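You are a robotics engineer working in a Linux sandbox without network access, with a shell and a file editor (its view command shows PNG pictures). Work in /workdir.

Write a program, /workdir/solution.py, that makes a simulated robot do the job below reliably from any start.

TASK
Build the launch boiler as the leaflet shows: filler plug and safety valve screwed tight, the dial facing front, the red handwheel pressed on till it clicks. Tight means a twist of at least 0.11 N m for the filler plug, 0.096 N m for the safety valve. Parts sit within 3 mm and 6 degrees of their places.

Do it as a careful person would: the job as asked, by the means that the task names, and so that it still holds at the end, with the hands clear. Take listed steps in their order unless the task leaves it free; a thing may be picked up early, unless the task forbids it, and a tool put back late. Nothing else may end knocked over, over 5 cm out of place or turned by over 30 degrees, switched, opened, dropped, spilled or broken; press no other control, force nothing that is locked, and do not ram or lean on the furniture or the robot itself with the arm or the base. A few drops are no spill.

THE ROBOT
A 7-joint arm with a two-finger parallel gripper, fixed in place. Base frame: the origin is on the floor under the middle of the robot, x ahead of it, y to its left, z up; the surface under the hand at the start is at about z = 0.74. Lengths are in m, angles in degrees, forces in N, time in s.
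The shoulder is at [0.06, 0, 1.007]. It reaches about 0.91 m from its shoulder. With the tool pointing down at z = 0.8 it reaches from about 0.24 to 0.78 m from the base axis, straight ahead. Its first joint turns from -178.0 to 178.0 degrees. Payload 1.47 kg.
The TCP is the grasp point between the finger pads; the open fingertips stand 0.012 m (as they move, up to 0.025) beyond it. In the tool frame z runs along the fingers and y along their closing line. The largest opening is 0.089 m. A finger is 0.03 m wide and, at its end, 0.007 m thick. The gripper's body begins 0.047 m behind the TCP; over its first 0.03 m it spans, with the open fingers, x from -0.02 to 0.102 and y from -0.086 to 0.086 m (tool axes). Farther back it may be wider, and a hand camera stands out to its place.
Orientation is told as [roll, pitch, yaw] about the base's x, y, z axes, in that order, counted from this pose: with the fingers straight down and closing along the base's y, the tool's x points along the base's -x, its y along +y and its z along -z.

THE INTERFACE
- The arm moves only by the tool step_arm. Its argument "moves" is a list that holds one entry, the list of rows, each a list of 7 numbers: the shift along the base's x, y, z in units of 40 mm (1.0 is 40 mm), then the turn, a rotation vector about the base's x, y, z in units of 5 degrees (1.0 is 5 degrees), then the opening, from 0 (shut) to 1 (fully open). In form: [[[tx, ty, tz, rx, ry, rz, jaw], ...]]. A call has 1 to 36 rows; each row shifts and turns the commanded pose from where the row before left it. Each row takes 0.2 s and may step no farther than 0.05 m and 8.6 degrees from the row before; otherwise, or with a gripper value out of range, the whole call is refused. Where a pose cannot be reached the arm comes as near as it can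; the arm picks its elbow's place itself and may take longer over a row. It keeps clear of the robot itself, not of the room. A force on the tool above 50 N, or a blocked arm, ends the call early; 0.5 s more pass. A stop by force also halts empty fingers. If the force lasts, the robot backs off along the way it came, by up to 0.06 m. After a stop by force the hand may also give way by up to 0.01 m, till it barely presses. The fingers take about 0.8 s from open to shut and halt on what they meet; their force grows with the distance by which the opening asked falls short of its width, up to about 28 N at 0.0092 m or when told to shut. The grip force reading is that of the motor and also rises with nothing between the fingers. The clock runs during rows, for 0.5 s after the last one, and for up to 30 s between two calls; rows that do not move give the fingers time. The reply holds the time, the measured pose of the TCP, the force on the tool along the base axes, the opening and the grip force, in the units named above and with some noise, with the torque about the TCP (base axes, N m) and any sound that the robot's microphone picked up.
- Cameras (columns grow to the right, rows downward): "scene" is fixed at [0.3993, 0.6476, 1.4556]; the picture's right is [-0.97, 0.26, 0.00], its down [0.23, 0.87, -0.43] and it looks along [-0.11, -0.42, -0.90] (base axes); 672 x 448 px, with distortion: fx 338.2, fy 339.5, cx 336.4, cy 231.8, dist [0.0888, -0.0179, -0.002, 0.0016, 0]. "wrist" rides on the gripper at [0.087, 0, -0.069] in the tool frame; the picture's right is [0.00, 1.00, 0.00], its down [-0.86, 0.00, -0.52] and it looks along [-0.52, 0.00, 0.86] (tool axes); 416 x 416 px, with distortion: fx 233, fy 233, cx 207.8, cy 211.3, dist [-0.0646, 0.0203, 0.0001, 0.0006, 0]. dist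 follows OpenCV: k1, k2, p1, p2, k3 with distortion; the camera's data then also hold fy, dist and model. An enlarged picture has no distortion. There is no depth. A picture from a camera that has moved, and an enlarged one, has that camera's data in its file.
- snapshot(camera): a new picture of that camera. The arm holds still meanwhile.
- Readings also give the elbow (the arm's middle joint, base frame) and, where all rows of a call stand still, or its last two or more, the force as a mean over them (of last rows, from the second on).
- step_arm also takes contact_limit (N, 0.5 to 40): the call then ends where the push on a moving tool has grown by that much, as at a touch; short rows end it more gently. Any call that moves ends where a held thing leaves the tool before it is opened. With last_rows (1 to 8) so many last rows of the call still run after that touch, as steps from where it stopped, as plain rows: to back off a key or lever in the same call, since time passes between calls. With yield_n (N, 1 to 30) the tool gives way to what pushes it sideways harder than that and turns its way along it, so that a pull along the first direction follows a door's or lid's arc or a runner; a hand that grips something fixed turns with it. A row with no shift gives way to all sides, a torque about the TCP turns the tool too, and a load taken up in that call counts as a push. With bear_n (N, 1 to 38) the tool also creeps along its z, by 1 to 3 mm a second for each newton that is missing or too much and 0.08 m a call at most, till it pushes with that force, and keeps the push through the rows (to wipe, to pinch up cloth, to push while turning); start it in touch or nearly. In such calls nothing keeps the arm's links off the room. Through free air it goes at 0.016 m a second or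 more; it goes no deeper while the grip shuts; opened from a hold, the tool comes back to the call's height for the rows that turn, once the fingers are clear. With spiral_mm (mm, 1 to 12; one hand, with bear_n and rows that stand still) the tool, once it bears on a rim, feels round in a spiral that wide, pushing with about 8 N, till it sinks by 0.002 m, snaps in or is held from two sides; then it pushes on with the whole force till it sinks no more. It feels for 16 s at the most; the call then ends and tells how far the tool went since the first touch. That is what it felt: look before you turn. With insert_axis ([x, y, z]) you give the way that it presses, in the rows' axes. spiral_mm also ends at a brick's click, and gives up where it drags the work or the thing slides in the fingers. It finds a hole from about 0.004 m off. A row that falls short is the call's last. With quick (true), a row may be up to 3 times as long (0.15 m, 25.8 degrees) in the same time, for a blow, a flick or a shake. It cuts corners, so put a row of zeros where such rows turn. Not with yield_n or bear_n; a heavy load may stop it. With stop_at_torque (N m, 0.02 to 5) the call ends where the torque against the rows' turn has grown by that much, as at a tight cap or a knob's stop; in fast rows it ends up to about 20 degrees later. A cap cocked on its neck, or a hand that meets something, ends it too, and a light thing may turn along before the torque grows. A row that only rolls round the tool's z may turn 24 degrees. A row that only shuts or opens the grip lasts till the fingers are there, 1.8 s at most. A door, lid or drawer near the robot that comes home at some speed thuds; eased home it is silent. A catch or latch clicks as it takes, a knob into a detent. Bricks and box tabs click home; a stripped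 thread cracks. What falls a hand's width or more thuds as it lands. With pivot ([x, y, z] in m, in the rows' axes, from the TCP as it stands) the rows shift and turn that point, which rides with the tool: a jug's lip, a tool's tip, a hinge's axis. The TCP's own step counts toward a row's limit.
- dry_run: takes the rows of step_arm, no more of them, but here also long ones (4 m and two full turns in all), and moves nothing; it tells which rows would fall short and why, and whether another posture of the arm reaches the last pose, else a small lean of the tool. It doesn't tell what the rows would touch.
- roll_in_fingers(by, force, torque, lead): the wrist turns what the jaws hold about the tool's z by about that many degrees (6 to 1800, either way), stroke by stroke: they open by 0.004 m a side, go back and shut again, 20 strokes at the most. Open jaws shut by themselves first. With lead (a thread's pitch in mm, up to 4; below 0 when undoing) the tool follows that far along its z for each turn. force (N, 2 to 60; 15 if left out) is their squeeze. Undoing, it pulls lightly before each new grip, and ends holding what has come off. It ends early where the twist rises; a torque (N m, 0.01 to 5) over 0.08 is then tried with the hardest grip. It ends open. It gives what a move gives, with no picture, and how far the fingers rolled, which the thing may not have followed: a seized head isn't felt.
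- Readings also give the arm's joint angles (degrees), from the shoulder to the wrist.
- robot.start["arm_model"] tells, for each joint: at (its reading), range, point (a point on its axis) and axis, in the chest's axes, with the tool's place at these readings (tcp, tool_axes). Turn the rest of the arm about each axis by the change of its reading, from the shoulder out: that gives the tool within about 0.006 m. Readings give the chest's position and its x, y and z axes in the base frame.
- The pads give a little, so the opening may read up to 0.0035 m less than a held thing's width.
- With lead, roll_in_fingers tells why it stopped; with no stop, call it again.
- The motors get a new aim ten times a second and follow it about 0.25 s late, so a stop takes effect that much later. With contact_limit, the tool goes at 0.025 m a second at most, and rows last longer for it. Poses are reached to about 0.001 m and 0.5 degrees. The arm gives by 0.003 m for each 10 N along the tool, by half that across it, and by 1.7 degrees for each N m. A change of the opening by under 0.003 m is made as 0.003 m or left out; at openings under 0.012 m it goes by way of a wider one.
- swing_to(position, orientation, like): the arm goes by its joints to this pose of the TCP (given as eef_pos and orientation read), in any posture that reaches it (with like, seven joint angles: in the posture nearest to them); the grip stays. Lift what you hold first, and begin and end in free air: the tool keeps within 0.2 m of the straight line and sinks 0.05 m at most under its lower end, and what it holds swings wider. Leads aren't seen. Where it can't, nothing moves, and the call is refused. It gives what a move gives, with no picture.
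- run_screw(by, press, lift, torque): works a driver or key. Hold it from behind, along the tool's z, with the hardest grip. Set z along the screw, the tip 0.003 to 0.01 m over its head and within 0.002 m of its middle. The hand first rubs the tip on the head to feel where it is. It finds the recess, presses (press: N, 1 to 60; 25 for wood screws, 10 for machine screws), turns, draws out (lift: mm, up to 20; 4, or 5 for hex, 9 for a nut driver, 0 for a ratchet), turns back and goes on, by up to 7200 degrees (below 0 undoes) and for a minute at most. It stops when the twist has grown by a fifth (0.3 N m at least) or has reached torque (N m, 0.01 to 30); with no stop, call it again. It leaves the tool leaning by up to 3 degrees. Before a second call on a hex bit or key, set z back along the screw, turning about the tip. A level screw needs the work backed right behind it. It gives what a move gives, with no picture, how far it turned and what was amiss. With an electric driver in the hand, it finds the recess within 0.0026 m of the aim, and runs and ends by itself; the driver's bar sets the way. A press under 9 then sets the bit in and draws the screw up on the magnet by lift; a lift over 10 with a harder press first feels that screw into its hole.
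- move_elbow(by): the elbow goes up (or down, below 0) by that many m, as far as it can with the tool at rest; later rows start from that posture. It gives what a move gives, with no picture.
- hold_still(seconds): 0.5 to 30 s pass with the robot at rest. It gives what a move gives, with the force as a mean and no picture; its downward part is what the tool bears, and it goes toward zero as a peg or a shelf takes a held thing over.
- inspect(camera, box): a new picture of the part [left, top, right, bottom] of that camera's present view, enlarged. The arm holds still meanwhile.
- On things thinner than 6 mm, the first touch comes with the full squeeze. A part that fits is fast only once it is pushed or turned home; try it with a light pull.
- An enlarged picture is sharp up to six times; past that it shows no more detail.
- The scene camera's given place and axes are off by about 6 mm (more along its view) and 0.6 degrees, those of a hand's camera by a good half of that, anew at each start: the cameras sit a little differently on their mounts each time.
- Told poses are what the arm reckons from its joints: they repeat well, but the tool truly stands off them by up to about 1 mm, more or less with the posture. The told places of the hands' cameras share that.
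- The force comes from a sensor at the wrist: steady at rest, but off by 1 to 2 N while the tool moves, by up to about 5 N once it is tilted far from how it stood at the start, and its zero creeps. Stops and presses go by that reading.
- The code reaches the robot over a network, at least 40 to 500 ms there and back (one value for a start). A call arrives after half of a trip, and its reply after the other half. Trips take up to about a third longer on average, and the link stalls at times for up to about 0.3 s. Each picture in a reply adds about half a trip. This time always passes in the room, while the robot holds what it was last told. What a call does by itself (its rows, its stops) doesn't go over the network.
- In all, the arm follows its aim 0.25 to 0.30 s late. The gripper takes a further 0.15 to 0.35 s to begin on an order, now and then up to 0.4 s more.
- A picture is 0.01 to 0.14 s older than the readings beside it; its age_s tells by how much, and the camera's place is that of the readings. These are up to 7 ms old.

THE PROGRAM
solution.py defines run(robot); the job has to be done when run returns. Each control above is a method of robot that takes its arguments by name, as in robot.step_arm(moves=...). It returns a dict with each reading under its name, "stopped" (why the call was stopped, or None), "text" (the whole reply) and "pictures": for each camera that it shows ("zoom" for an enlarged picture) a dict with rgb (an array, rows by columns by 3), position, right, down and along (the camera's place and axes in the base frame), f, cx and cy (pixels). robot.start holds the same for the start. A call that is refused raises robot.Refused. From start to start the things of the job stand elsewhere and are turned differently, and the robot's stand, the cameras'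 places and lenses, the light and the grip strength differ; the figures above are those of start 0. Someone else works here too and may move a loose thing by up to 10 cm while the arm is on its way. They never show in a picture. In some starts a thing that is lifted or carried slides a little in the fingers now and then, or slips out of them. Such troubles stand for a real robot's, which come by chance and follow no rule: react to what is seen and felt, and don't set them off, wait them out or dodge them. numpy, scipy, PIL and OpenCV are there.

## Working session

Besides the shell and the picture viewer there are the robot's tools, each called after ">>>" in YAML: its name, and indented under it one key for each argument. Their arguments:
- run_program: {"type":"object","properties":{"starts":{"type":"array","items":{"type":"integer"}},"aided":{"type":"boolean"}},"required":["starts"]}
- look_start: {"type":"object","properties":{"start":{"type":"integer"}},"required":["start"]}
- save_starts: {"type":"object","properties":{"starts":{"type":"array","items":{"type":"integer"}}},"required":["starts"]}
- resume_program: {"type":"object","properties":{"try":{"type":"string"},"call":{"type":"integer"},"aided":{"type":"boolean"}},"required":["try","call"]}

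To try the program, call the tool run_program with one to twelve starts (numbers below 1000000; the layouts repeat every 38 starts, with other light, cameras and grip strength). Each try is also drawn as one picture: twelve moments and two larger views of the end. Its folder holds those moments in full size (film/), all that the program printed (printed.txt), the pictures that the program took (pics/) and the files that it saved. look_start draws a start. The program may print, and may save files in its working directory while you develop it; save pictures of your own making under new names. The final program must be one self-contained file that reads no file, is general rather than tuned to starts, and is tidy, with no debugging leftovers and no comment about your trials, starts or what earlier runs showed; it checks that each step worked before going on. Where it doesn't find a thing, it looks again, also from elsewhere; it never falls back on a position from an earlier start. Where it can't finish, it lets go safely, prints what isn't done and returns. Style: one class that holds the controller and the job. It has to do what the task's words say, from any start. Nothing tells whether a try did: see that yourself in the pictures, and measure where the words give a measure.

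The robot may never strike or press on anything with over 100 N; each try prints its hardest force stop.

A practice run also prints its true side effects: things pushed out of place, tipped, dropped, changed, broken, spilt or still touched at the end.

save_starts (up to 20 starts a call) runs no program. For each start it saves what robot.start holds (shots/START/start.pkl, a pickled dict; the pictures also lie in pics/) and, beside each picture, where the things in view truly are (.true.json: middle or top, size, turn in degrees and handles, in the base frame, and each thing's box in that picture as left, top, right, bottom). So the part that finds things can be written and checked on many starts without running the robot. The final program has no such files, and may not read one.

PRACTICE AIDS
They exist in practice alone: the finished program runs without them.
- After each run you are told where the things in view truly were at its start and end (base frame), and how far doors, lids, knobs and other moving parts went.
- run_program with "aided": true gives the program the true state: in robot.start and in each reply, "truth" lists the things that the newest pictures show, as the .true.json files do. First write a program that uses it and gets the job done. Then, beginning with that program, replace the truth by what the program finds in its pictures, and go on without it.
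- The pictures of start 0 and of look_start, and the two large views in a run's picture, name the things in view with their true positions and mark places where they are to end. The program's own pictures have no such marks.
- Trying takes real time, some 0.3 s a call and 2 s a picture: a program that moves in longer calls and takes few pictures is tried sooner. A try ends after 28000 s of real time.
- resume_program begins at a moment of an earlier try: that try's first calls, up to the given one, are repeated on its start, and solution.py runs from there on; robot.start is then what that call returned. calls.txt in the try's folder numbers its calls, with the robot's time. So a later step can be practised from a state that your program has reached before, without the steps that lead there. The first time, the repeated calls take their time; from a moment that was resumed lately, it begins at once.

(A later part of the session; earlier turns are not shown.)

```bash
cd /workdir && sed -n 381,730p src/50_control.py
```

```text
        views, wide_views = self.sweep()
        self.wood = wood_tone(views, board)
        leaflet = leaflet_guess(wide_views, board, self.wood)
        self.add('leaflet', 'leaflet', fit(SHAPES['leaflet'], leaflet, wide_views, (8, 5, 3, 2), (8, 5, 5, 1, 0.3, 2)))
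        self.add('racks', 'racks', board)
        for name, _, _ in STEPS:
            self.add(name, name.rstrip(' 12'), board @ RACKED[name] if name in RACKED else None)
        found = self.find_missing(self.steady(views), (-440, 500), (-242, 215))
        for part in [self.things[name] for name, _, _ in STEPS if name not in RACKED]:
            try:
                if part.name not in found or found[part.name].support < 0.55 or found[part.name].outside > 0.3:
                    self.locate(part)
            except Setback as setback:
                print(setback)
        self.clutter = np.zeros((0, 3))

    def find_missing(self, views, xs, ys):
        """Looks for all parts whose place is not known, in a stretch of the board's frame; gives the sightings by name."""
        missing, found = [thing for thing in self.things.values() if thing.T is None], {}
        known = [(thing.shape, thing.T) for thing in self.things.values()
                 if thing.T is not None and thing.kind not in ('board', 'racks')]
        for one in find_parts([thing.kind for thing in missing], self.prepare(views), self.things['board'].T,
                              np.arange(*xs, 2.0), np.arange(*ys, 2.0), known):
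            part = next(thing for thing in missing if thing.kind == one.kind and thing.T is None)
            part.T, found[part.name] = one.T, one
            self.say('found', one.kind, self.where(one.T), 's%.2f i%.2f o%.2f' % (one.support, one.inside, one.outside))  # DEV
        return found

    def search_for(self, part):
        """Looks for a part round the place where it was last seen, then all over the table."""
        board, swerve = self.things['board'].T, (0, 40, -40, 75, -75)[part.searches % 5]
        part.searches += 1
        if part.last_seen is not None:
            x, y, _ = moved(inverse(board), part.last_seen)
            views, part.last_seen = [], None
            for azimuth, elevation in ((-50, 56), (10, 85), (50, 56)):
                centre = moved(board, (x, y, 0))
                self.go_to_viewpoint(centre, heading(centre) + azimuth + swerve / 2, elevation, 360)
                views.append(self.look(moved(board, [(x + dx, y + dy, 0) for dx in (-130, 130) for dy in (-130, 130)]), 0.6))
            self.find_missing(self.steady(views), (x - 150, x + 150), (y - 150, y + 150))
        if part.T is None:
            views = self.steady(self.sweep(swerve)[0])
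            self.check_places(views)
            self.find_missing(views, (-480, 540), (-242, 240))
        if part.T is None:
            raise Setback(f'the {part.name} was not found')

    def check_places(self, views):
        """Forgets the places of loose parts that the views show to be empty."""
        for part in self.things.values():
            if part.kind in KINDS and part.T is not None and part.host is None and part is not self.held:
                middle = moved(part.T, part.shape.middle)
                own = best_views(self.prepare(views, part), middle, 2)
                if own and in_sight(own[0], moved(part.T, part.shape.cloud[::20])).mean() > 0.7:
                    one = fitted(part.kind, part.T, own, (3, 2, 1.2), (1.5, 1.5, 0.5, 2, 2, 2))
                    if one.support < 0.33 and one.inside < one.outside + 0.15:
                        self.say('gone', part.name, 's%.2f i%.2f o%.2f' % (one.support, one.inside, one.outside))  # DEV
                        part.T, part.last_seen = None, middle

    def look_at(self, part, T, margin=8.0):
        return self.look(moved(T, np.where(CORNERS, part.shape.high + margin, part.shape.low - margin)))

    def locate(self, part):
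        """Finds where a part lies now, from above and from the side; gives the views."""
        searches = part.searches
        for _ in range(4):
            if part.T is None:
                part.last_seen = part.last_seen if part.searches == searches else None
                self.search_for(part)
            middle = moved(part.T, part.shape.middle)
            self.go_to_viewpoint(middle, heading(middle) + 50, 85, 240, subject=part)
            self.check_places([self.look(middle + 150 * sphere(20) * (1, 1, 0))])
            for other in [thing for thing in self.things.values() if thing.T is None and thing.last_seen is not None]:
                if other is not part and other.T is None and np.linalg.norm(other.last_seen - middle) < 200:
                    self.search_for(other)
            if part.T is None:
                continue
            views = [self.look_at(part, part.T, 12)]
            azimuth, normal = heading(middle) - 50, part.T[:3, 1]
            if part.kind == 'shield' and abs(normal[2]) < 0.7:
                azimuth = heading(normal * np.sign(normal @ (turn(Z, azimuth)[:3, 0] - 10 * Z)))
            self.go_to_viewpoint(middle, azimuth, 48, 150 + part.shape.reach, subject=part)
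            views = self.prepare(views + [self.look_at(part, part.T, 12)], part)
            for view in views:
                view.play = 0.6
            one = max((fitted(part.kind, part.T, views, (*wide, 2, 1.2, 0.7)) for wide in ((4, 3), ())), key=lambda one: one.worth)
            rivals = [one] + sightings(part.kind, [middle], views, self.things['board'].T)[:1]
            one = max([one] + [polished(part.kind, rival.T, views) for rival in rivals], key=lambda one: one.worth)
            self.say('located', part.name, self.where(one.T), 's%.2f i%.2f o%.2f' % (one.support, one.inside, one.outside), 'moved %.1f' % np.linalg.norm(moved(one.T, part.shape.middle) - middle))  # DEV
            singles = [edge_support(part.shape, one.T, [view]) for view in one.views]
            if one.support > 0.42 and has_its_paint(one, 0) and all(support > 0.3 or count < 20 for support, count in singles):
                part.T = one.T
                return views
            part.T, part.last_seen = None, middle
        raise Setback(f'the {part.name} was not made out')

    # -------------------------------------------------------------- choosing a grip

    def stance(self, hold, T, cloud, drop):
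        """For each offset of a hold on a part at T: what it costs, the opening to come or go with, and the lift it needs."""
        tool = T @ hold.frame
        corners = moved(tool, hand_corners(hold.width))
        corners = corners[corners[:, 2] < corners[:, 2].min() + 14]
        floor = self.ground_gap(corners + (hold.offsets @ tool[:3, :3].T)[:, None])
        lift = np.clip(1.5 - floor, 0, drop)
        costs, openings = np.full((2, len(floor)), np.inf)
        usable = floor + lift > -0.1
        if usable.any():
            shut = hand_gaps(tool, hold.width, cloud, hold.offsets[usable], most=8.0)
            for spare, penalty in ((6.5, 0), (3.0, 0.4), (1.8, 2.0)):
                opening = min(OPEN, hold.width + 2 * spare)
                gap = np.minimum(shut, hand_gaps(tool, opening, cloud, hold.offsets[usable], most=8.0))
                cost = np.full(len(floor), np.inf)
                cost[usable] = np.where(gap > 1, 2 / np.maximum(gap, 1), np.inf) + penalty
                openings[cost < costs], costs = opening, np.minimum(cost, costs)
        return costs + 1 / np.maximum(floor + lift, 0.5) + lift / 3, openings, lift

    def posture_cost(self, tool, cloud):
        """What it costs the arm to stand at a pose, from which it must be able to draw back and to rise."""
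        joints = joints_for(self.arm, tool)
        if joints is None or not self.forearm_is_clear(joints, cloud) or not self.raised(tool, tool[2, 3] + 30, joints):
            return np.inf
        return max(awkwardness(joints), awkwardness(joints_for(self.arm, tool @ shift(z=-45), joints))) + self.ill_luck(tool)

    def best_stances(self, hold, poses, cloud, bound, drop=0.0):
        """For each offset of a hold, the cheapest of the part's (cost, pose) pairs: its cost, pose and opening."""
        best, openings, chosen = np.full(len(hold.costs), np.inf), np.zeros(len(hold.costs)), np.zeros((len(hold.costs), 4, 4))
        for extra, T in poses:
            extra += lean_cost(T @ hold.frame)
            if extra >= bound:
                continue
            costs, opening, lift = self.stance(hold, T, cloud, drop)
            costs += np.linalg.norm(hold.centres @ (T @ hold.frame)[:2, :3].T, axis=1) / 60
            better = costs + extra < np.minimum(best, bound)
            if better.any():
                costs += extra + self.posture_cost(T @ hold.frame @ pose(hold.offsets[np.where(better, costs, np.inf).argmin()]), cloud)
                better = costs < best
                best[better], openings[better], chosen[better] = costs[better], opening[better], T
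                chosen[better, 2, 3] += lift[better]
        return best, chosen, openings

    def plan_move(self, part, T, goals, bound, drop=0.0):
        """The cheapest grip that takes the part from T to one of the (cost, pose) pairs which goals(hold) gives."""
        traits, cloud = KINDS[part.kind], self.obstacles(part)
        T = shift(z=np.clip(-self.ground_gap(moved(T, part.shape.cloud), -3), 0, 2)) @ T
        if traits.round and abs(T[2, 2]) < 0.95:
            T = T @ turn(Z, heading(T[2, :2]) + 90 * (part.kind == 'valve'))
        starts = [(0, about_middle(part.kind, T, flip) @ spin) for flip in traits.flips
                  for spin in (traits.turns if traits.round else traits.turns[:1])]
        hopes = [(hold.costs.min() + min(lean_cost(start @ hold.frame) for _, start in starts)
                  + min((cost + lean_cost(goal @ hold.frame) for cost, goal in goals(hold)), default=np.inf), hold)
                 for hold in holds(part.kind)]
        plan = None
        for hope, hold in sorted(hopes, key=lambda one: one[0]):
            if hope + 0.7 >= bound:
                break
            taking, start, opening = self.best_stances(hold, starts, cloud, bound)
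            taking += part.tried_holds[hold.width, hold.pitch]
            if taking.min() < bound:
                leaving, goal, release = self.best_stances(hold, goals(hold), cloud, bound - taking.min(), drop)
                k = (hold.costs + taking + leaving).argmin()
                if hold.costs[k] + taking[k] + leaving[k] < bound:
                    bound = hold.costs[k] + taking[k] + leaving[k]
                    plan = SimpleNamespace(cost=bound, start=start[k], goal=goal[k], opening=opening[k], release=release[k],
                                           width=hold.width, grip=inverse(hold.frame @ pose(hold.offsets[k])), pitch=hold.pitch,
                                           contact=hold.centres[k] - hold.offsets[k], spin=None)
        return plan

    def crowding(self, part, spots):
        """How awkward it is to take a part from each of the spots: for the things round it, the board's edge and the reach."""
        board, cloud = self.things['board'], self.obstacles(part)
        room = cKDTree(cloud[:, :2]).query(spots[:, :2])[0]
        tall = cKDTree(cloud[cloud[:, 2] > board.T[2, 3] + 25, :2]).query(spots[:, :2])[0]
        p = moved(inverse(board.T), spots)[:, :2]
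        outside = np.maximum(board.shape.low[:2] - p, p - board.shape.high[:2]).max(1).clip(0)
        return (40 / np.maximum(room - 0.7 * min(part.shape.reach, 50), 3) + 80 / np.maximum(tall, 8) + outside / 15
                + abs(np.linalg.norm(spots[:, :2], axis=1) - 500) / 150)

    def free_spots(self, part, count):
        """Places on the board with room to put a part down, best first."""
        spots = moved(self.things['board'].T, [(x, y, 0) for x in range(-300, 400, 10) for y in range(-180, 90, 10)])
        costs, chosen = self.crowding(part, spots), []
        for _ in range(count):
            chosen.append(spots[costs.argmin()])
            costs[np.linalg.norm(spots - chosen[-1], axis=1) < 90] = np.inf
        return chosen

    def resting(self, part, spot, attitude):
        """The pose of a part that is turned so and touches the ground at the spot."""
        T = attitude @ pose(-part.shape.middle)
        return pose(spot - Z * moved(T, part.shape.cloud)[:, 2].min()) @ T

    def has_room(self, part, T, *but):
        """Whether nothing is in the way of a part at the pose but the given things and the board."""
        others = self.obstacles(part, self.things['board'], *but)
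        return cKDTree(moved(T, part.shape.cloud)).query(others, distance_upper_bound=5)[0].min() > 2

    def plan(self, part):
        """A move into the part's seat if there is one; else one that stands it up, or lays it down handier."""
        plan = self.plan_final(part, part.T, 7) or self.plan_standing(part, part.T) or self.plan_final(part, part.T, 14)
        return plan or self.plan_lying(part)

    def plan_final(self, part, T, bound):
        seat = self.seat(part)
        goals = [(0, seat @ spin) for spin in KINDS[part.kind].turns]
        plan = self.plan_move(part, T, lambda hold: goals, bound)
        if plan is not None:
            plan.spin = inverse(seat) @ plan.goal
        return plan

    def plan_standing(self, part, T):
        """A move that stands the part on the board or in its holder; a shield is leaned on end against a saddle."""
        shape, board = part.shape, self.things['board'].T
        if part.kind in ('barrel', 'bend', 'shield'):
            places = [board @ RACKED[part.name] @ spin for spin in KINDS[part.kind].turns]
            if part.kind == 'shield':
                places = [self.things['bedplate'].T @ turn(Z, side) @ shift(83, horn, 0.4) @ turn(Y, -11) @ turn(Z, face)
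                          @ shift(25, 0, 50) @ turn(Y, -90) @ about(shape.middle, turn(Y, end))
                          for side in (0, 180) for horn in (28, -28) for face in (90, -90) for end in (0, 180)]
            if any(apart(place, T) < 15 for place in places):
                return None
            holders = [self.things[name] for name in ('racks', 'bedplate', 'saddle 1', 'saddle 2')]
            sequels = [(self.plan_final(part, place, 14), place) for place in places if self.has_room(part, place, *holders)]
            places = [(sequel.cost / 4, place) for sequel, place in sequels if sequel]
            return self.plan_move(part, T, lambda hold: places, 16)
        base = shape.cloud[shape.cloud[:, 2] < shape.low[2] + 0.1, :2].max(0).min()
        lean = 0.45 * heading((shape.middle[2] - shape.low[2], base))
        if lean < 7 and part.kind != 'saddle':
            return None
        spots = self.free_spots(part, 2)

        @lru_cache(None)
        def goals(axis, sign):
            return [(rank / 3 + share ** 3 / 2, self.resting(part, spot, turn(Z, yaw) @ turn(axis, -sign * lean * share)))
                    for rank, spot in enumerate(spots) for share in (0, 1, 1.7)[:1 + 2 * abs(sign)] for yaw in range(0, 360, 30)]
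        return self.plan_move(part, T, lambda hold: goals(tuple(hold.axis), int(np.sign(hold.pitch))), 12, 5.0)

    def plan_lying(self, part):
        """A move that lays the part down in the open, so that it can be taken on from there."""
        flat = X if KINDS[part.kind].round and part.kind != 'valve' else KINDS[part.kind].lands[0].axis
        attitudes, spots = [swing(flat, Z), swing(-flat, Z)], self.free_spots(part, 4)
        if part.kind == 'barrel':
            attitudes = [turn(Z, heading(part.T[:3, 0])) @ turn(X, 70 * np.sign(part.T[2, 1]))]
            spots.append(np.r_[moved(part.T, part.shape.middle)[:2], self.table + BOARD_THICKNESS])
        groups = [[self.resting(part, spot, turn(Z, yaw) @ attitude) for spot in spots]
                  for attitude in attitudes for yaw in range(0, 360, 45)]
        groups = [[T for T in group if self.has_room(part, T)] for group in groups]
        while any(groups):
            plan = self.plan_move(part, part.T, lambda hold: [(0, T) for group in groups for T in group], 16, 3.0)
            if plan is None or self.plan_final(part, plan.goal, 7) or self.plan_standing(part, plan.goal) \
                    or self.plan_final(part, plan.goal, 10):
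                return plan
            groups = [group for group in groups if all(apart(T, plan.goal) > 5 for T in group)]
        return None

    def push_ways(self, part):
        """The (cost, direction, length) of straight pushes that take a part to more open ground, best first."""
        cloud, own = self.obstacles(part), moved(part.T, part.shape.cloud)
        middle, heights = moved(part.T, part.shape.middle), cloud[:, 2] - own[:, 2].min()
        walls = cKDTree(cloud[(heights > 2.5) & (heights < max(14, np.ptp(own[:, 2]))), :2])
        core = (middle + 0.6 * (own[::7] - middle))[:, :2]
        least = min(0.7 * walls.query(core)[0].min(), 0.35 * part.shape.reach)
        ways = [(way, length) for way in (turn(Z, yaw)[:3, 0] for yaw in range(0, 360, 15)) for length in (20, 40, 60)
                if walls.query(core + np.arange(0, length + 1, 2)[:, None, None] * way[:2])[0].min() > least]
        costs = self.crowding(part, np.array([middle] + [middle + way * length for way, length in ways]))
        return sorted(((cost + length / 50, way, length) for cost, (way, length) in zip(costs[1:], ways) if cost < costs[0] + 1),
                      key=lambda one: one[0])

    def plan_push(self, part):
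        """Tool poses from and to which the shut fingers push a part that cannot be gripped where it lies."""
        cloud, own = self.obstacles(part), moved(part.T, part.shape.cloud)
        middle, floor, height = moved(part.T, part.shape.middle), own[:, 2].min(), np.ptp(own[:, 2])
        near = cloud[np.linalg.norm(cloud - middle, axis=1) < 380]
        leans = [turn(Y, pitch) for pitch in (0, 25, -25, 50, -50, 68, -68)] + [turn(X, roll) for roll in (20, -20, 40, -40)]
        choices = [(cost + lean_cost(lean @ TOOL_DOWN) + abs(side) / 12 + 2 * share + spin % 90 / 60, way, length, spin, lean, side, share)
                   for cost, way, length in self.push_ways(part) for spin in range(0, 360, 45) for lean in leans
                   for side in (0, 8, -8) for share in (0.15, 0.6)]
        for _, way, length, spin, lean, side, share in sorted(choices, key=lambda choice: choice[0]):
            R = turn(Z, heading(way) + spin) @ lean @ TOOL_DOWN
            tips = moved(R, hand_corners(0))
            tips = tips[tips[:, 2] < tips[:, 2].min() + max(2, min(height, 20) * (1 - share))]
            aside = np.cross(Z, way)
            start = pose(way * ((own @ way).min() - (tips @ way).max() - 2.5) + aside * (middle @ aside + side - (tips @ aside).mean())
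                         + Z * (floor + max(1.8, share * min(height, 20)) - tips[:, 2].min())) @ R
            path = [pose(way * s) @ start for s in np.arange(0, length + 4, 4)]
            lifted = [T @ shift(z=-z) for T in (start, path[-1]) for z in (15, 30, 45)]
            if all(self.room_at(T, 0, near) > 1.2 for T in path + lifted) and hand_gaps(start, 0, own)[0] > 1 \
                    and self.posture_cost(start, cloud) + self.posture_cost(path[-1], cloud) < 4:
                return start, path[-1]
        raise Setback(f'there is no grip for the {part.name}')

    # -------------------------------------------------------------- handling

    def reach_for(self, part, plan, views):
        """Looks at a part once more from just over it, and puts the open fingers round it."""
        tool = plan.start @ inverse(plan.grip)
        own = moved(inverse(tool), moved(plan.start, part.shape.cloud))
        back = shift(z=np.clip(own[:, 2].min() - tip_reach(plan.opening) - 10, -70, -25))
        self.set_opening(plan.opening)
        self.travel(tool @ back)
        last = self.prepare([self.look_at(part, part.T)], part)
        one = fitted(part.kind, part.T, last + views, (2, 1.2, 0.7, 0.5), (2, 2, 2, 3, 3, 3))
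        support = edge_support(part.shape, one.T, last)[0]
        self.say('hover', self.where(one.T), 's%.2f last %.2f' % (one.support, support))  # DEV
        if support < 0.35:
            part.T, part.last_seen, self.destination = None, tool[:3, 3], None
            raise Setback(f'the {part.name} is no longer there')
        tool, part.T = one.T @ inverse(part.T) @ tool, one.T @ inverse(part.T) @ plan.start
        self.follow([tool @ back], step=10, rest=0)
        if not (self.feel_to(tool @ shift(z=-8), 4) and self.feel_to(tool, 1.5)) and apart(tool, self.tool) > 2.5:
            self.follow([self.tool @ back], step=10)
            raise Setback(f'the fingers met something on the way to the {part.name}')
        self.settle_at(tool, 0.5)

    def pick(self, part, plan, views):
        """Takes a part as planned and lifts it clear."""
        self.reach_for(part, plan, views)
        if np.ptp(moved(part.T, part.shape.cloud)[:, 2]) < 7.5:
            self.set_opening(min(plan.opening, plan.width + 6))
            self.bear_down(2, 4)
            self.say('touch down', self.where(inverse(plan.start @ inverse(plan.grip)) @ self.tool, 1), self.force)  # DEV
        x, _, z = moved(inverse(self.tool) @ part.T @ inverse(plan.grip), plan.contact) - plan.contact
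        self.set_opening(plan.width - 12)
        self.say('grip', 'w%.1f of %.1f' % (self.width, plan.width), self.reply['grasp_force'], self.force, np.round((x, z), 1))  # DEV
        if abs(self.width - plan.width) > 3:
            self.let_go(plan.opening)
            raise Setback(f'the fingers missed the {part.name}')
        part.grip, part.contact, part.room, self.held = shift(x, 0, z) @ plan.grip, plan.contact, plan.opening, part
        out = part.T[:3, 2] if part.T[2, 2] > 0.99 else Z
        if self.follow([pose(out * 14) @ self.aim], step=3, rest=0, contact_limit=18):
            self.let_go(plan.opening)
            raise Setback(f'the {part.name} did not come free')
        above = self.raised(self.aim, self.aim[2, 3] + 25, self.joints)
        if above is not None:
            self.follow([above[0]], step=10, rest=0)
        self.mishap(part)  # DEV

    def push(self, part):
        """Pushes a part into the open with the shut fingers."""
        start, end = self.plan_push(part)
        self.say('push', self.where(start), self.where(end))  # DEV
        self.set_opening(0)
        self.travel(start @ shift(z=-45))
        if self.feel_to(start, 3):
            self.follow([end], step=3, contact_limit=8)
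        part.T, part.last_seen = None, moved(part.T, part.shape.middle) + (self.tool - start)[:3, 3]
        self.follow([pose(2 * unit((start - end)[:3, 3])) @ self.tool @ shift(z=-z) for z in (0, 45)], step=8)

    def let_go(self, opening):
        """Opens the fingers and draws them away."""
```

```bash
cd /workdir && sed -n 731,1070p src/50_control.py; cat dev/keep.py dev/run_all.py dev/run_drop.py
```

```text
        if self.held is not None:
            self.held.T, self.held = self.tool @ self.held.grip, None
        self.set_opening(opening)
        self.follow([self.aim @ shift(z=-12)], step=4, rest=0)
        self.follow([self.aim @ shift(z=-28)], step=12)

    def check_grip(self, part):
        """Sees how the held part sits between the fingers, where it may have slid down or tipped; gives the view."""
        view = self.look_at(part, self.tool @ part.grip, 12)
        T, own = self.tool @ part.grip, self.prepare([view], part)
        pads = self.tool @ pose(part.contact) @ turn(Y, heading(-self.tool[2, [2, 0]]))

        def best(slides, reaches, give):
            fits = [fitted(part.kind, pads @ slide @ inverse(pads) @ T, own, reaches, give, pads) for slide in slides]
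            return max(fits, key=lambda one: one.support - 0.008 * apart(pads, one.T @ inverse(T) @ pads))

        one = best([shift(0, y, z) for y in (0, -0.8, 0.8) for z in (0, 3, 6, 9)], (1.5, 1, 0.7, 0.5), (0.5, 0.7, 1, 0.7, 0.3, 0.7))
        if one.support < 0.9:
            pitches = (-5, 5, -12, 12, -22, 22) + (-35, 35, -50, 50, -70, 70) * bool(one.support < 0.5)
            tipped = best([shift(z=z) @ turn(Y, pitch) for z in (0, 6) for pitch in pitches],
                          (4, 2.5, 1.5, 1, 0.7, 0.5), (1, 0.7, 4, 1, 10, 1))
            self.say('pitch? s%.2f vs %.2f' % (tipped.support, one.support), self.where(inverse(pads) @ tipped.T @ inverse(T) @ pads, 1)) if tipped.support > one.support + 0.04 else 0  # DEV
            one = tipped if tipped.support > one.support + 0.1 else one
        self.say('in hand s%.2f' % one.support, self.where(inverse(pads) @ one.T @ inverse(T) @ pads, 1))  # DEV
        if one.support < 0.35:
            raise Setback(f'the {part.name} has turned in the fingers')
        part.grip = inverse(self.tool) @ one.T
        return view

    def height_over(self, goal):
        return (self.tool @ self.held.grip - goal)[2, 3]

    def lower(self, goal, entry, push=5.0):
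        """Lowers the held part toward its goal, giving way to what it touches, until it bears; it is rocked where it sticks."""
        rocking = [turn(axis, angle) for axis in (Z, X, Y) for angle in (0.8, -1.6, 0.8)]
        stalls, last = 0, np.inf
        for _ in range(40):
            force, away = self.force - self.unloaded, (self.tool @ self.held.grip - goal)[:3, 3]
            bearing = force[2] > 0.55 * push
            stalls, last = (stalls + 1) * (bearing and away[2] > last - 0.25), away[2]
            self.trail.append('%.1f,%.1f,%.1f:%.1f,%.1f,%.1f' % (*away, *force))  # DEV
            if away[2] < -4 or bearing and away[2] < min(2.2, entry / 2.5) or stalls > 1 and not rocking:
                break
            free = np.linalg.norm(force) < 1 and away[2] > entry - 1
            aside = -away[:2].clip(-1.5, 1.5) if free else (force[:2] / 4).clip(-0.6, 0.6)
            down = np.clip((push - force[2]) / 2.2, -1, 2) + free * (away[2] > entry + 4)
            rock = goal @ rocking.pop(0) @ inverse(goal) if stalls > 1 else np.eye(4)
            self.follow([shift(*aside, -down) @ rock @ self.aim], step=1.6, rest=2)
        self.say('lower', *self.trail); self.trail.clear()  # DEV

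    def weigh(self):
        """Notes the force on the tool at rest and out of touch."""
        self.follow([self.aim], rest=2)
        self.unloaded = self.force

    def bear_down(self, force, rows=8, **options):
        self.step(self.rows_to([self.aim] * rows, self.aim), bear_n=force, insert_axis=[0, 0, -1], **options)

    def ease(self):
        """Takes the load off the tool."""
        force = self.force - self.unloaded
        if np.linalg.norm(force) > 1.5:
            self.follow([pose((force - Z * min(1.0, force[2])) / (6, 6, 3)) @ self.aim], step=1.6, rest=2)

    def set_down(self, goal, opening):
        """Puts the held part down at a pose other than its seat."""
        part = self.held
        self.travel(shift(z=25 + KINDS[part.kind].entry) @ goal @ inverse(part.grip), 25)
        try:
            self.check_grip(part)
        except Setback as setback:
            print(setback)
        self.follow([shift(z=18) @ goal @ inverse(part.grip)], step=4, contact_limit=4)
        self.weigh()
        self.lower(goal, 9, 3.0)
        self.ease()
        self.let_go(opening)
        if part.kind in LOOSE and part.T[2, 2] > 0.9:
            middle = moved(part.T, part.shape.middle)
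            upright = swing(part.T[:3, 2], Z) @ pose(rotation=part.T[:3, :3])
            part.T = self.resting(part, (*middle[:2], moved(part.T, part.shape.cloud)[:, 2].min()), upright)

    # -------------------------------------------------------------- setting parts in

    def hosts(self, part):
        """What a part sits on."""
        return [self.things[name] for name in (HOSTS[part.name], 'separator top')[:1 + (part.kind == 'bend')]]

    def seat(self, part):
        """The pose in which a part is set in: the bend spans two unions, and screws and wheel stand proud at first."""
        hosts = self.hosts(part)
        T = hosts[0].T @ SEATS[part.name]
        if part.kind == 'bend':
            near, far = moved(T, (-20, 0, 0)), moved(hosts[1].T, (0, 0, 17))
            return pose((*(near + far)[:2] / 2, T[2, 3])) @ turn(Z, heading(far - near))
        return T @ shift(z=PROUD.get(part.kind, 0))

    def carry_along(self, thing, T):
        """Gives a thing a new pose, and takes along what is built on it."""
        change, thing.T = T @ inverse(thing.T), T
        for other in self.things.values():
            if other.host == thing.name:
                self.carry_along(other, change @ other.T)

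    def sight_round(self, point, *subjects, views=(), detail=None):
        """Looks at the assembly round a point, and corrects the poses of what is built to how the arm finds them from here."""
        views = [*views, self.look(point + 130 * sphere(20) * (1, 1, 0.3), detail)]
        bedplate, barrel = self.things['bedplate'], self.things['barrel']
        built = list({thing.name: thing for thing in (bedplate, barrel, *subjects) if thing is bedplate or thing.host}.values())
        things = [[thing.shape, thing.T, self.prepare(views, thing), PLAY.get(thing.kind, SNUG)] for thing in built]
        lens = fit_lens(things, [view for thing in things for view in thing[2]], self.lens, (4, 2.5, 1.5, 1, 0.7, 0.5), (1.0, 0.1))
        supports, counts = np.transpose([edge_support(*thing[:3]) for thing in things])
        change = views[0].told @ self.lens @ inverse(views[0].told @ lens)
        middle = subjects[0].T[:3, 3]
        change = pose(moved(change, middle)) @ turn(Z, rotation_vector(change)[2]) @ pose(-middle)
        self.say('assembly', (moved(change, middle) - middle).round(1), 'yaw %.2f' % rotation_vector(change)[2], *['%s %s s%.2f n%d' % (b.name, (departure(b.T, t[1])[:3]).round(1), s, n) for b, t, s, n in zip(built, things, supports, counts)])  # DEV
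        if counts[supports > 0.35].sum() > 60:
            for thing, (_, T, _, _), support in zip(built, things, supports):
                self.carry_along(thing, change @ T if support > 0.35 else thing.T)
        for thing, support, count in zip(built, supports, counts):
            if thing is not bedplate and thing is subjects[0] and support < 0.3 and count > 150:
                self.shaken = True
                raise Setback(f'the {thing.name} was not made out')

    def hover(self, part, plan):
        """Brings the held part just over its seat and aims by sight; gives the seat."""
        above = shift(z=KINDS[part.kind].entry + 12)
        for attempt in range(3):
            tool = above @ self.seat(part) @ plan.spin @ inverse(part.grip)
            if attempt and apart(tool, self.aim) < 3:
                break
            self.travel(tool, 25)
            view = self.check_grip(part)
            self.sight_round(self.seat(part)[:3, 3], *self.hosts(part), views=[view])
        goal = self.seat(part) @ plan.spin
        if self.room_at(goal @ inverse(part.grip), plan.release, self.obstacles()) < -0.5:
            raise Setback(f'the {part.name} has slid too far in the fingers')
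        self.settle_at(above @ goal @ inverse(part.grip), 0.6)
        return goal

    def set_in(self, part, plan):
        """Takes the held part to its seat, works it in and lets it go."""
        entry = KINDS[part.kind].entry
        self.clicked &= part.kind != 'wheel'
        for attempt in range(4):
            goal = self.hover(part, plan)
            self.weigh()
            self.lower(goal, entry)
            if attempt > 1 and self.height_over(goal) > entry - 2:
                self.bear_down(8, 3, spiral_mm=2.5)
                self.lower(goal, entry)
            away = (self.tool @ part.grip - goal)[:3, 3]
            entered = -3 < away[2] < (max(2, entry - 2.5) if attempt else max(2, entry / 2.5)) and np.linalg.norm(away[:2]) < 3.5
            self.say('seated' if entered else 'STUCK', self.where(inverse(goal) @ self.tool @ part.grip, 1), self.force - self.unloaded)  # DEV
            self.ease()
            if entered:
                self.let_go(plan.release)
                part.T = goal
                return
            self.follow([shift(z=entry + 12 - self.height_over(goal)) @ self.tool], step=3)
        raise Setback(f'the {part.name} did not go in')

    def sits(self, part, T, view):
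        """Whether the view shows a part at the pose, and not plainly raised or cocked; None if too little of it is in sight."""
        own = self.prepare([view], part)
        count = len(edges_in_view(part.shape, T, own[0])[0])
        if count < 0.25 * len(visible_edges(part.shape, moved(inverse(T), view.T[:3, 3]))[0]):
            return None
        give = (1.5 if part.kind == 'barrel' else 0.5, 0.5, 2, 2, 2, 30 if KINDS[part.kind].round else 2)
        guesses = [np.eye(4), shift(z=4)] + [about(part.shape.middle, turn(axis, angle)) @ shift(z=3)
                                             for axis in (X, Y) for angle in (6, -6)]
        fits = [fitted(part.kind, T @ guess, own, (2.5, 1.5, 1, 0.7, 0.5), give) for guess in guesses]
        fits.append(fitted(part.kind, T, own, (1.2, 0.7, 0.5), np.divide(give, 8)))
        there = max((one.support for one in fits if self.misfit(part, T, one.T) < 2.2), default=0)
        one = max(fits, key=lambda one: one.support)  # DEV
        self.say('sits', part.name, 's%.2f n%d' % (there, count), 'best %.2f' % one.support, self.where(inverse(T) @ one.T, 1))  # DEV
        return there > max(0.45, max(one.support for one in fits) - 0.12)

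    def misfit(self, part, place, T):
        """How far a pose is from a place, in mm or in steps of two degrees; a round part may be turned at will."""
        turned = np.linalg.norm(rotation_vector(inverse(place) @ T))
        angle = angle_between(place[:3, 2], T[:3, 2]) if KINDS[part.kind].round else turned
        return max(np.linalg.norm(moved(place, part.shape.middle) - moved(T, part.shape.middle)), angle / 2)

    def nearest_place(self, part):
        """The pose in its seat that comes nearest to the part's own."""
        traits, seat = KINDS[part.kind], self.seat(part)
        return min((about_middle(part.kind, seat @ spin, flip) for spin in traits.turns for flip in traits.flips),
                   key=lambda place: apart(place, part.T))

    def check_seat(self, part):
        """Makes sure by sight that a part is in its seat, and counts it as built."""
        host = self.hosts(part)[0]
        for azimuth in (45, -45, 0):
            middle = moved(part.T, part.shape.middle)
            self.go_to_viewpoint(middle, heading(middle) + azimuth, 50, 170 + part.shape.reach, subject=part)
            self.sight_round(middle, host, detail=0.55)
            place = self.nearest_place(part)
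            view = self.look_at(part, place)
            if any(self.sits(part, shift(z=-sunk) @ place, view) for sunk in {0, PROUD.get(part.kind, 0)}):
                part.T, part.host = place, host.name
                return
        raise Setback(f'the {part.name} does not sit in its place')

    def come_down_on(self, part, height, width):
        """Brings the fingertips, opened to the width, straight down to 4 mm over a height on a part that is set in."""
        top = inverse(part.T) @ self.seat(part) @ shift(z=height + tip_reach(width))
        grips = [top @ turn(Z, angle) @ TOOL_DOWN for angle in range(0, 360, 30)]
        postures = [(joints_for(self.arm, part.T @ grip), grip) for grip in grips]
        grip = min(postures, key=lambda one: np.inf if one[0] is None else abs(one[0][6] + 60))[1]
        self.set_opening(width + 10 * (part.kind in TWISTS))
        self.travel(shift(z=40) @ part.T @ grip)
        self.sight_round(part.T[:3, 3], *self.hosts(part))
        if not self.feel_to(shift(z=4) @ part.T @ grip, 4):
            self.follow([shift(z=30) @ self.tool], step=10)
            raise Setback(f'the fingers met something on the way to the {part.name}')
        return part.T @ grip

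    def tighten(self, part):
        """Screws a part that stands in its bush down until it takes well over the twist that is asked for."""
        width, height = {'plug': (22, 11), 'valve': (16, 9)}[part.kind]
        tool = self.come_down_on(part, height, width)
        self.settle_at(tool)
        try:
            self.note(self.robot.roll_in_fingers(by=1500, torque=1.45 * TWISTS[part.kind], lead=1.0))
        except self.robot.Refused as refusal:
            raise Setback(f'the arm refused to turn the {part.name}: {refusal}')
        stopped = self.reply['stopped'] or ''
        self.say('roll', self.where(inverse(tool) @ self.tool, 1), self.joints[6], stopped, self.reply.get('fingers rolled'), self.reply['text'].partition('heard')[2])  # DEV
        self.let_go(width + 10)
        if 'torque asked' not in stopped:
            raise Setback(f'the {part.name} did not come tight')

    def press_home(self, part):
        """Presses the wheel down with the fingertips, harder each time, until it clicks."""
        tool = self.come_down_on(part, part.shape.high[2], 8)
        self.settle_at(shift(z=4) @ tool)
        self.weigh()
        self.follow([shift(z=-6) @ tool], step=1, contact_limit=3)
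        self.say('touch', (self.tool - tool)[:3, 3].round(1), self.force - self.unloaded)  # DEV
        for force in (14, 21, 28, 36):
            if not self.clicked and (self.tool - tool)[2, 3] > -6:
                self.bear_down(force, 6)
                self.say('press', force, (self.tool - tool)[:3, 3].round(1), self.force - self.unloaded, self.clicked)  # DEV
        self.follow([shift(z=8) @ self.tool], step=2, rest=0)
        self.follow([shift(z=35) @ self.aim], step=12)
        if not self.clicked:
            raise Setback(f'the {part.name} did not click')

    # -------------------------------------------------------------- the job as a whole

    def advance(self, part):
        """Takes a part one move nearer to being built in."""
        self.tag = part.name  # DEV
        views = self.locate(part)
        if self.misfit(part, self.nearest_place(part), part.T) > 2.2 + PROUD.get(part.kind, 0):
            plan = self.plan(part)
            if plan is None:
                self.push(part)
                return
            self.say('plan', part.name, 'via' if plan.spin is None else 'final', 'cost %.1f pitch %.0f w%.0f open %.0f/%.0f' % (plan.cost, plan.pitch, plan.width, plan.opening, plan.release), 'tip', moved(inverse(plan.grip), Z * tip_reach(plan.width)).round(1), 'lean %.0f %.0f' % tuple(angle_between((T @ inverse(plan.grip))[:3, 2], -Z) for T in (plan.start, plan.goal)))  # DEV
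            part.tried_holds[plan.width, plan.pitch] += 0.4
            self.pick(part, plan, views)
            if plan.spin is None:
                self.set_down(plan.goal, plan.release)
                return
            self.set_in(part, plan)
        self.check_seat(part)
        if part.kind in TWISTS:
            self.tighten(part)
        elif part.kind == 'wheel':
            self.press_home(part)
        part.T, part.done, self.dead_ends = shift(z=-PROUD.get(part.kind, 0)) @ part.T, True, []
        self.checkpoint(part.name)  # DEV

    def review(self):
        """Looks the boiler over from several sides, and takes parts that are plainly not in their places as loose again."""
        self.tag = 'review'  # DEV
        self.shaken, bedplate = False, self.things['bedplate']
        verdicts = {part.name: [] for part in self.things.values() if part.done}
        for azimuth in (45, -45, 0):
            doubtful = [self.things[name] for name, seen in verdicts.items() if not any(seen)]
            if not doubtful:
                break
            middle = moved(bedplate.T, (30, 0, 60))
            self.go_to_viewpoint(middle, heading(middle) + azimuth, 50, 300)
            self.sight_round(middle, bedplate, detail=0.55)
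            for part in doubtful:
                verdicts[part.name].append(self.sits(part, part.T, self.look_at(part, part.T)))
        for name, seen in verdicts.items():
            part = self.things[name]
            if not any(seen) and seen.count(False) > 1 and part.doubts < 2:
                print(f'the {name} seems to be out of its place')
                part.done, part.host, part.doubts = False, None, part.doubts + 1

    def unfinished(self):
        return [name for name, _, _ in STEPS if name not in self.things or not self.things[name].done]

    def build(self):
        """Works through the leaflet's steps, trying each again after a setback, and looks the result over."""
        self.tag = 'cal'  # DEV
        self.find_bedplate()
        self.tag = 'sweep'  # DEV
        self.survey()
        while self.unfinished():
            part = self.things[self.unfinished()[0]]
            part.tries += 1
            if part.tries > 14:
                raise Setback(f'the {part.name} could not be put in its place')
            try:
                if self.held is not None:
                    self.set_down(self.held.T, self.held.room)
                if not self.shaken:
                    part.host = None
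                    self.advance(part)
                if self.shaken or not self.unfinished():
                    self.review()
            except Setback as setback:
                print(setback)
                if self.destination is not None:
                    self.dead_ends.append(self.destination)

    def finish(self):
        """Lets go of what is still held, takes the hand clear and tells what is not done."""
        try:
            if self.held is not None:
                self.set_down(self.held.T, self.held.room)
        except Setback as setback:
            print(setback)
        try:
            if self.held is not None:
                self.follow([shift(z=self.table - self.tool[2, 3]) @ self.tool], step=4, contact_limit=3)
                self.let_go(self.held.room)
            self.rise()
        except Setback as setback:
            print(setback)
        print('not done: ' + ', '.join(self.unfinished()) if self.unfinished() else 'the boiler is built')

    def keep(self, view, picture):
        import pickle
        p = dict(picture); p['rgb'] = cv2.imencode('.jpg', p['rgb'].clip(0, 255).astype(np.uint8), [cv2.IMWRITE_JPEG_QUALITY, 96, cv2.IMWRITE_JPEG_SAMPLING_FACTOR, cv2.IMWRITE_JPEG_SAMPLING_FACTOR_444])[1].ravel()
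        self.kept = getattr(self, 'kept', -1) + 1
        pickle.dump(dict(picture=p, n=self.kept, tool=view.tool, width=view.width, tag=getattr(self, 'tag', ''), lens=self.lens, mount=self.mount, time=self.reply['time'],
                         truth=self.robot.truth, things={n: t.T for n, t in self.things.items()}, held=self.held and (self.held.name, self.held.grip)), open('log.pkl', 'ab'))

    def mishap(self, part):
        plan = getattr(self, 'drops', {}).get(part.name)
        if plan:
            plan.pop(0)(self, part)

    def dump(self, **more):
        import pickle
        pickle.dump(dict(lens=self.lens, mount=self.mount, table=self.table, wood=getattr(self, 'wood', None), things={n: t.T for n, t in self.things.items()}, start={k: v for k, v in self.robot.start.items() if k != 'pictures'}, **more), open('log.pkl', 'ab'))

    def say(self, *what):
        print('[%d %.0fs p%d]' % (self.robot.calls, self.reply['time'], getattr(self, 'kept', 0)), *what)

    def where(self, T, raw=False):
        if not raw: T = inverse(self.things['board'].T) @ T
        v = rotation_vector(T)
        return '(%.1f %.1f %.1f | %.1f %.1f %.1f)' % (*T[:3, 3], *(v if raw else (angle_between(T[:3, 2], Z), heading(T[:3, 2]), heading(T[:3, 0]))))

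    def checkpoint(self, name):
        import pickle, time
        pickle.dump(dict(checkpoint=name, call=self.robot.calls, state=dict(wood=self.wood)), open('log.pkl', 'ab'))
        self.say('== done', name, 'cpu %.0f' % time.process_time())


class Counted:
    def __init__(self, robot): self._r = robot; self.calls = 0; self.truth = None; self.start = robot.start; self.Refused = robot.Refused
    def __getattr__(self, name):
        f = getattr(self._r, name)
        def call(**k):
            self.calls += 1
            r = f(**k)
            if 'truth' in r: self.truth = r['truth']
            return r
        return call


def logged(robot, job):
    import contextlib, traceback
    np.set_printoptions(precision=2, suppress=True, linewidth=200)
    b = BoilerBuilder(Counted(robot))
    with open('log.txt', 'w', buffering=1) as f, contextlib.redirect_stdout(f):
        try:
            job(b)
        except Setback as setback:
            print(setback)
        except Exception:
            print('CRASH ' + traceback.format_exc()[-700:])
        b.dump()
        b.finish()
    print('; '.join('%s x%d' % (l.strip(), n) if n > 1 else l.strip() for l, n in Counter(l for l in open('log.txt') if l[0] != '[' and l[:4] != 'lens').items()), b.robot.calls)


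def run(robot):
    logged(robot, BoilerBuilder.build)


def drop_it(rng):
    def drop(b, part):
        seat = b.seat(part)[:3, 3]
        here = (b.tool @ part.grip)[:3, 3]
        share = rng.choice([0, 0, rng.uniform(0, 0.5), rng.uniform(0.3, 0.95)])
        up = rng.uniform(0, 50) if share == 0 else max(20, b.table + (150 if share > 0.5 else 110) - here[2])
        goal = pose((seat - here) * (1, 1, 0) * share + Z * up) @ b.tool
        try:
            if share: b.travel(goal)
            else: b.follow([goal], step=12)
        except Setback:
            pass
        if b.held is None: return
        b.say('DROP', part.name, b.where(b.tool @ part.grip))
        b.opening = min(OPEN, b.width + 8)
        b.step(b.rows_to([pose(rng.normal(size=3) * (4, 4, 0) * k) @ b.aim for k in (0, 1, 2)], b.aim))
        b.lose_load()
    return drop


def run(robot):
    rng = np.random.default_rng(int(robot.start['pictures']['scene']['rgb'].astype(int).sum()))
    def job(b):
        names = [*rng.choice(EARLY, NE, replace=False), *rng.choice(LATE, NL, replace=False)]
        b.drops = {str(name): [drop_it(rng)] for name in names}
        print('[', 'drops', list(b.drops))
        b.build()
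    logged(robot, job)


EARLY, NE = ['burner', 'wick 1', 'wick 2', 'saddle 1', 'saddle 2', 'shield 1', 'shield 2', 'barrel'], 2
LATE, NL = ['plug', 'valve', 'dome', 'dial', 'wheel', 'separator', 'separator top', 'bend', 'funnel', 'funnel top'], 3
```

```bash
cd /workdir && cat off.py ed.py t27.py lp.sh; cat dev/resume.py
```

```text
from dv import *
exec(compile(open('src/50_control.py').read()+open('dev/keep.py').read(),'src/50_control.py','exec'))
class Fake: calls=0; truth=None
def blank(d):
    b=BoilerBuilder.__new__(BoilerBuilder); b.arm=arm_model(d['start']); b.things={}; b.held=None; b.clutter=np.zeros((0,3)); b.table=d['table']
    b.lens=d['lens']; b.mount=d['mount']; b.robot=Fake(); b.reply={'time':0}; b.width=b.opening=OPEN
    b.say=lambda *a: print(*a); b.dead_ends=[]
    return b
def at(run,n):
    S=stream(run); d=S[-1]; b=blank(d); k=next(k for k in S if k.get('n')==n)
    done=[c for c in S[:[id(x) for x in S].index(id(k))] if 'checkpoint' in c]
    for name,T in k['things'].items():
        t=b.add(name,name.rstrip(' 12'),T)
        if name in [c['checkpoint'] for c in done]: t.host=HOSTS[name]
    b.wood=next(c for c in S if 'checkpoint' in c)['state']['wood']
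    b.tool=b.aim=k['tool']; b.width=b.opening=k['width']; b.joints=joints_for(b.arm,b.tool)
    if k['held']: b.held=b.things[k['held'][0]]; b.held.grip=k['held'][1]
    b.S={x['n']:x for x in S if 'picture' in x}; b.view=lambda n: as_view(b.S[n],d['lens'])
    return b
def builder(s):
    d=stream('013_start%d'%s)[-1]; det=pickle.load(open('det_%d.pkl'%s,'rb')); b=blank(d)
    B=det['B']; b.add('board','board',B); b.add('bedplate','bedplate',d['things']['bedplate']); b.add('leaflet','leaflet',det['L']); b.add('racks','racks',B)
    for name,_,_ in STEPS: b.add(name,name.rstrip(' 12'),B@RACKED[name] if name in RACKED else None)
    for k,T in det['F']: next(t for t in b.things.values() if t.kind==k and t.T is None).T=T
    return b
def swept(run):
    "builder and survey views of a run"
    S=stream(run); d=S[-1]; b=blank(d); ks=[k for k in S if 'picture' in k and k['tag']=='sweep'][:12]
    for name in ('board','bedplate'): b.add(name,name,ks[0]['things'][name])
    vs=[as_view(k,d['lens']) for k in ks]; b.wide=vs[1::2]; vs=vs[::2]
    b.wood=wood_tone(vs,b.things['board'].T); b.add('leaflet','leaflet',d['things']['leaflet']); b.add('racks','racks',b.things['board'].T)
    for name,_,_ in STEPS: b.add(name,name.rstrip(' 12'),b.things['board'].T@RACKED[name] if name in RACKED else None)
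    b.tool=ks[-1]['tool']
    return b,b.steady(vs)
def sub(f,a,b):
    import glob; f=glob.glob('/workdir/src/%s*'%f)[0] if f[0].isdigit() else f
    s=open(f).read(); assert s.count(a)==1,(f,a,s.count(a)); open(f,'w').write(s.replace(a,b))
from off import *
from scipy.spatial import ConvexHull
def rest_down(kind,rng):
    sh=SHAPES[kind]; P=sh.cloud[ConvexHull(sh.cloud).vertices]; c=sh.skin.mean(0)
    if kind=='valve': c=np.array([0,0,17.])
    d=unit(rng.normal(size=3)); h=lambda d: ((P-c)@d.T).max(0)
    for s in [0.12]*40+[0.04]*40+[0.01]*40+[0.003]*30:
        e=unit(d+s*rng.normal(size=(24,3))); k=h(e).argmin()
        if h(e)[k]<h(d): d=e[k]
    return d
def scatter(b,p,rng,d=None):
    B=b.things['board'].T; a=p.T[:3,3]; g=b.seat(p)[:3,3]; cloud=b.obstacles(p); tree=cKDTree(cloud)
    d=rest_down(p.kind,rng) if d is None else d
    for _ in range(20000):
        spot=a+(g-a)*rng.uniform(0,1)**1.5+rng.normal(size=3)*(45+_/50)
        R=turn(Z,rng.uniform(0,360))@swing(d,-Z); spot[2]=B[2,3]
        T=b.resting(p,spot,R); q=moved(inverse(B),moved(T,p.shape.cloud))
        inside=lambda sh:((q[:,:2]>sh.low[:2])&(q[:,:2]<sh.high[:2])).all(1)
        on=inside(SHAPES['board']).mean(); bed=inside(SHAPES['bedplate']).mean()
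        if q[:,1].min()<-240 or q[:,1].max()>190: continue
        if on==0: T=shift(z=-12)@T
        elif on<0.8: continue
        if bed>0.8: T=shift(z=12)@T
        elif bed>0: continue
        q=moved(T,p.shape.cloud); q=q[q[:,2]>q[:,2].min()+2]
        if (np.linalg.norm(cloud[cloud[:,2]>q[:,2].max(),:2]-q.mean(0)[:2],axis=1)<4).any(): continue
        if tree.query(q)[0].min()>1.8 : return T,d
def run_plans(b,p):
    o=''
    try:
        for _ in range(6):
            plan=b.plan(p)
            if plan is None:
                a,e=b.plan_push(p); d=(e-a)[:3,3]; o+=' PUSH%.0f/lean%.0f'%(np.linalg.norm(d),angle_between(a[:3,2],-Z)); b.pushes=getattr(b,'pushes',[])+[(a,e)]
                p.T=pose(d-2.5*unit(d))@p.T; q=moved(inverse(b.things['board'].T),moved(p.T,p.shape.cloud))
                if (abs(q[:,1]).mean()>56 or q[:,0].mean()>187) and q[:,2].min()>10: p.T=shift(z=-12)@p.T
                continue
            o+=' %s%.1f/%.0f/w%.0f'%('' if plan.spin is not None else 'via ',plan.cost,plan.pitch,plan.width)
            p.T=plan.goal
            if plan.spin is not None: return o
            R=pose(rotation=p.T[:3,:3])
            if p.kind in LOOSE or p.kind=='saddle': p.T=b.resting(p,moved(p.T,p.shape.middle)*(1,1,0)+Z*(b.table+12),swing(R[:3,2],Z)@R if R[2,2]>.9 else R)
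        return o+' LOOP FAIL'
    except Setback as e: return o+' FAIL'
if __name__=='__main__':
  s=int(sys.argv[1]); N=int(sys.argv[2]); only=sys.argv[3:]
  b=builder(s); rng=np.random.default_rng(s)
  for name,host,seat in STEPS:
    p=b.things[name]; T0=p.T; out=[]
    if (not only or p.kind in only) and name[-1]!='2':
      for i in range(N):
        p.T=T0; p.T,d=scatter(b,p,rng); t=time.time(); w=moved(inverse(b.things['board'].T),moved(p.T,p.shape.middle)); Tk=p.T
        o=run_plans(b,p)
        if 'FAIL' in o: pickle.dump((s,name,Tk),open('fails.pkl','ab'))
        out.append('d%s'%str(d.round(1)).replace(' ','').replace('0.','.')+('@%.0f,%.0f,%.0f'%tuple(w) if 'FAIL' in o else '')+o+(' (%.0fs)'%(time.time()-t) if time.time()-t>15 else ''))
      print(s,name,':',' | '.join(out),flush=True)
    p.T=b.things[host].T@seat; p.host=host
# lp.sh run 'part' : log from the first drop of a part until it is done
cut -c1-${3:-170} runs/$1/log.txt | grep -v '] lower' | awk -v p="$2" '($0 ~ "DROP "p || $0 ~ "the "p" slipped"){on=1} on{print} ($0 ~ "== done "p){on=0}' | grep -v "] assembly" | awk -v p="$2" '!(/] sits/ && $0 !~ "sits "p)'

class Counted:
    def __init__(self, robot): self._r = robot; self.calls = 0; self.start = robot.start; self.Refused = robot.Refused
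    def __getattr__(self, name):
        f = getattr(self._r, name)
        def call(**k):
            self.calls += 1
            return f(**k)
        return call


def resumed(robot, run, after):
    import pickle
    np.set_printoptions(precision=2, suppress=True, linewidth=200)
    f = open('/workdir/runs/%s/log.pkl' % run, 'rb')
    while 1:
        c = pickle.load(f)
        if c.get('checkpoint') == after: break
    b = BoilerBuilder.__new__(BoilerBuilder); vars(b).update(c['state']); b.robot = Counted(robot); b.robot.calls = c['call']
    b.things = {n: SimpleNamespace(shape=SHAPES[t['kind']], **t) for n, t in b.things.items()}
    if not hasattr(b, 'camera'): b.camera = pickle.load(open('/workdir/shots/%d/start.pkl' % int(run.split('start')[1]), 'rb'))['pictures']['wrist']
    b.kept = -1
    b.note(b.robot.hold_still(seconds=0.5))
    return b
```

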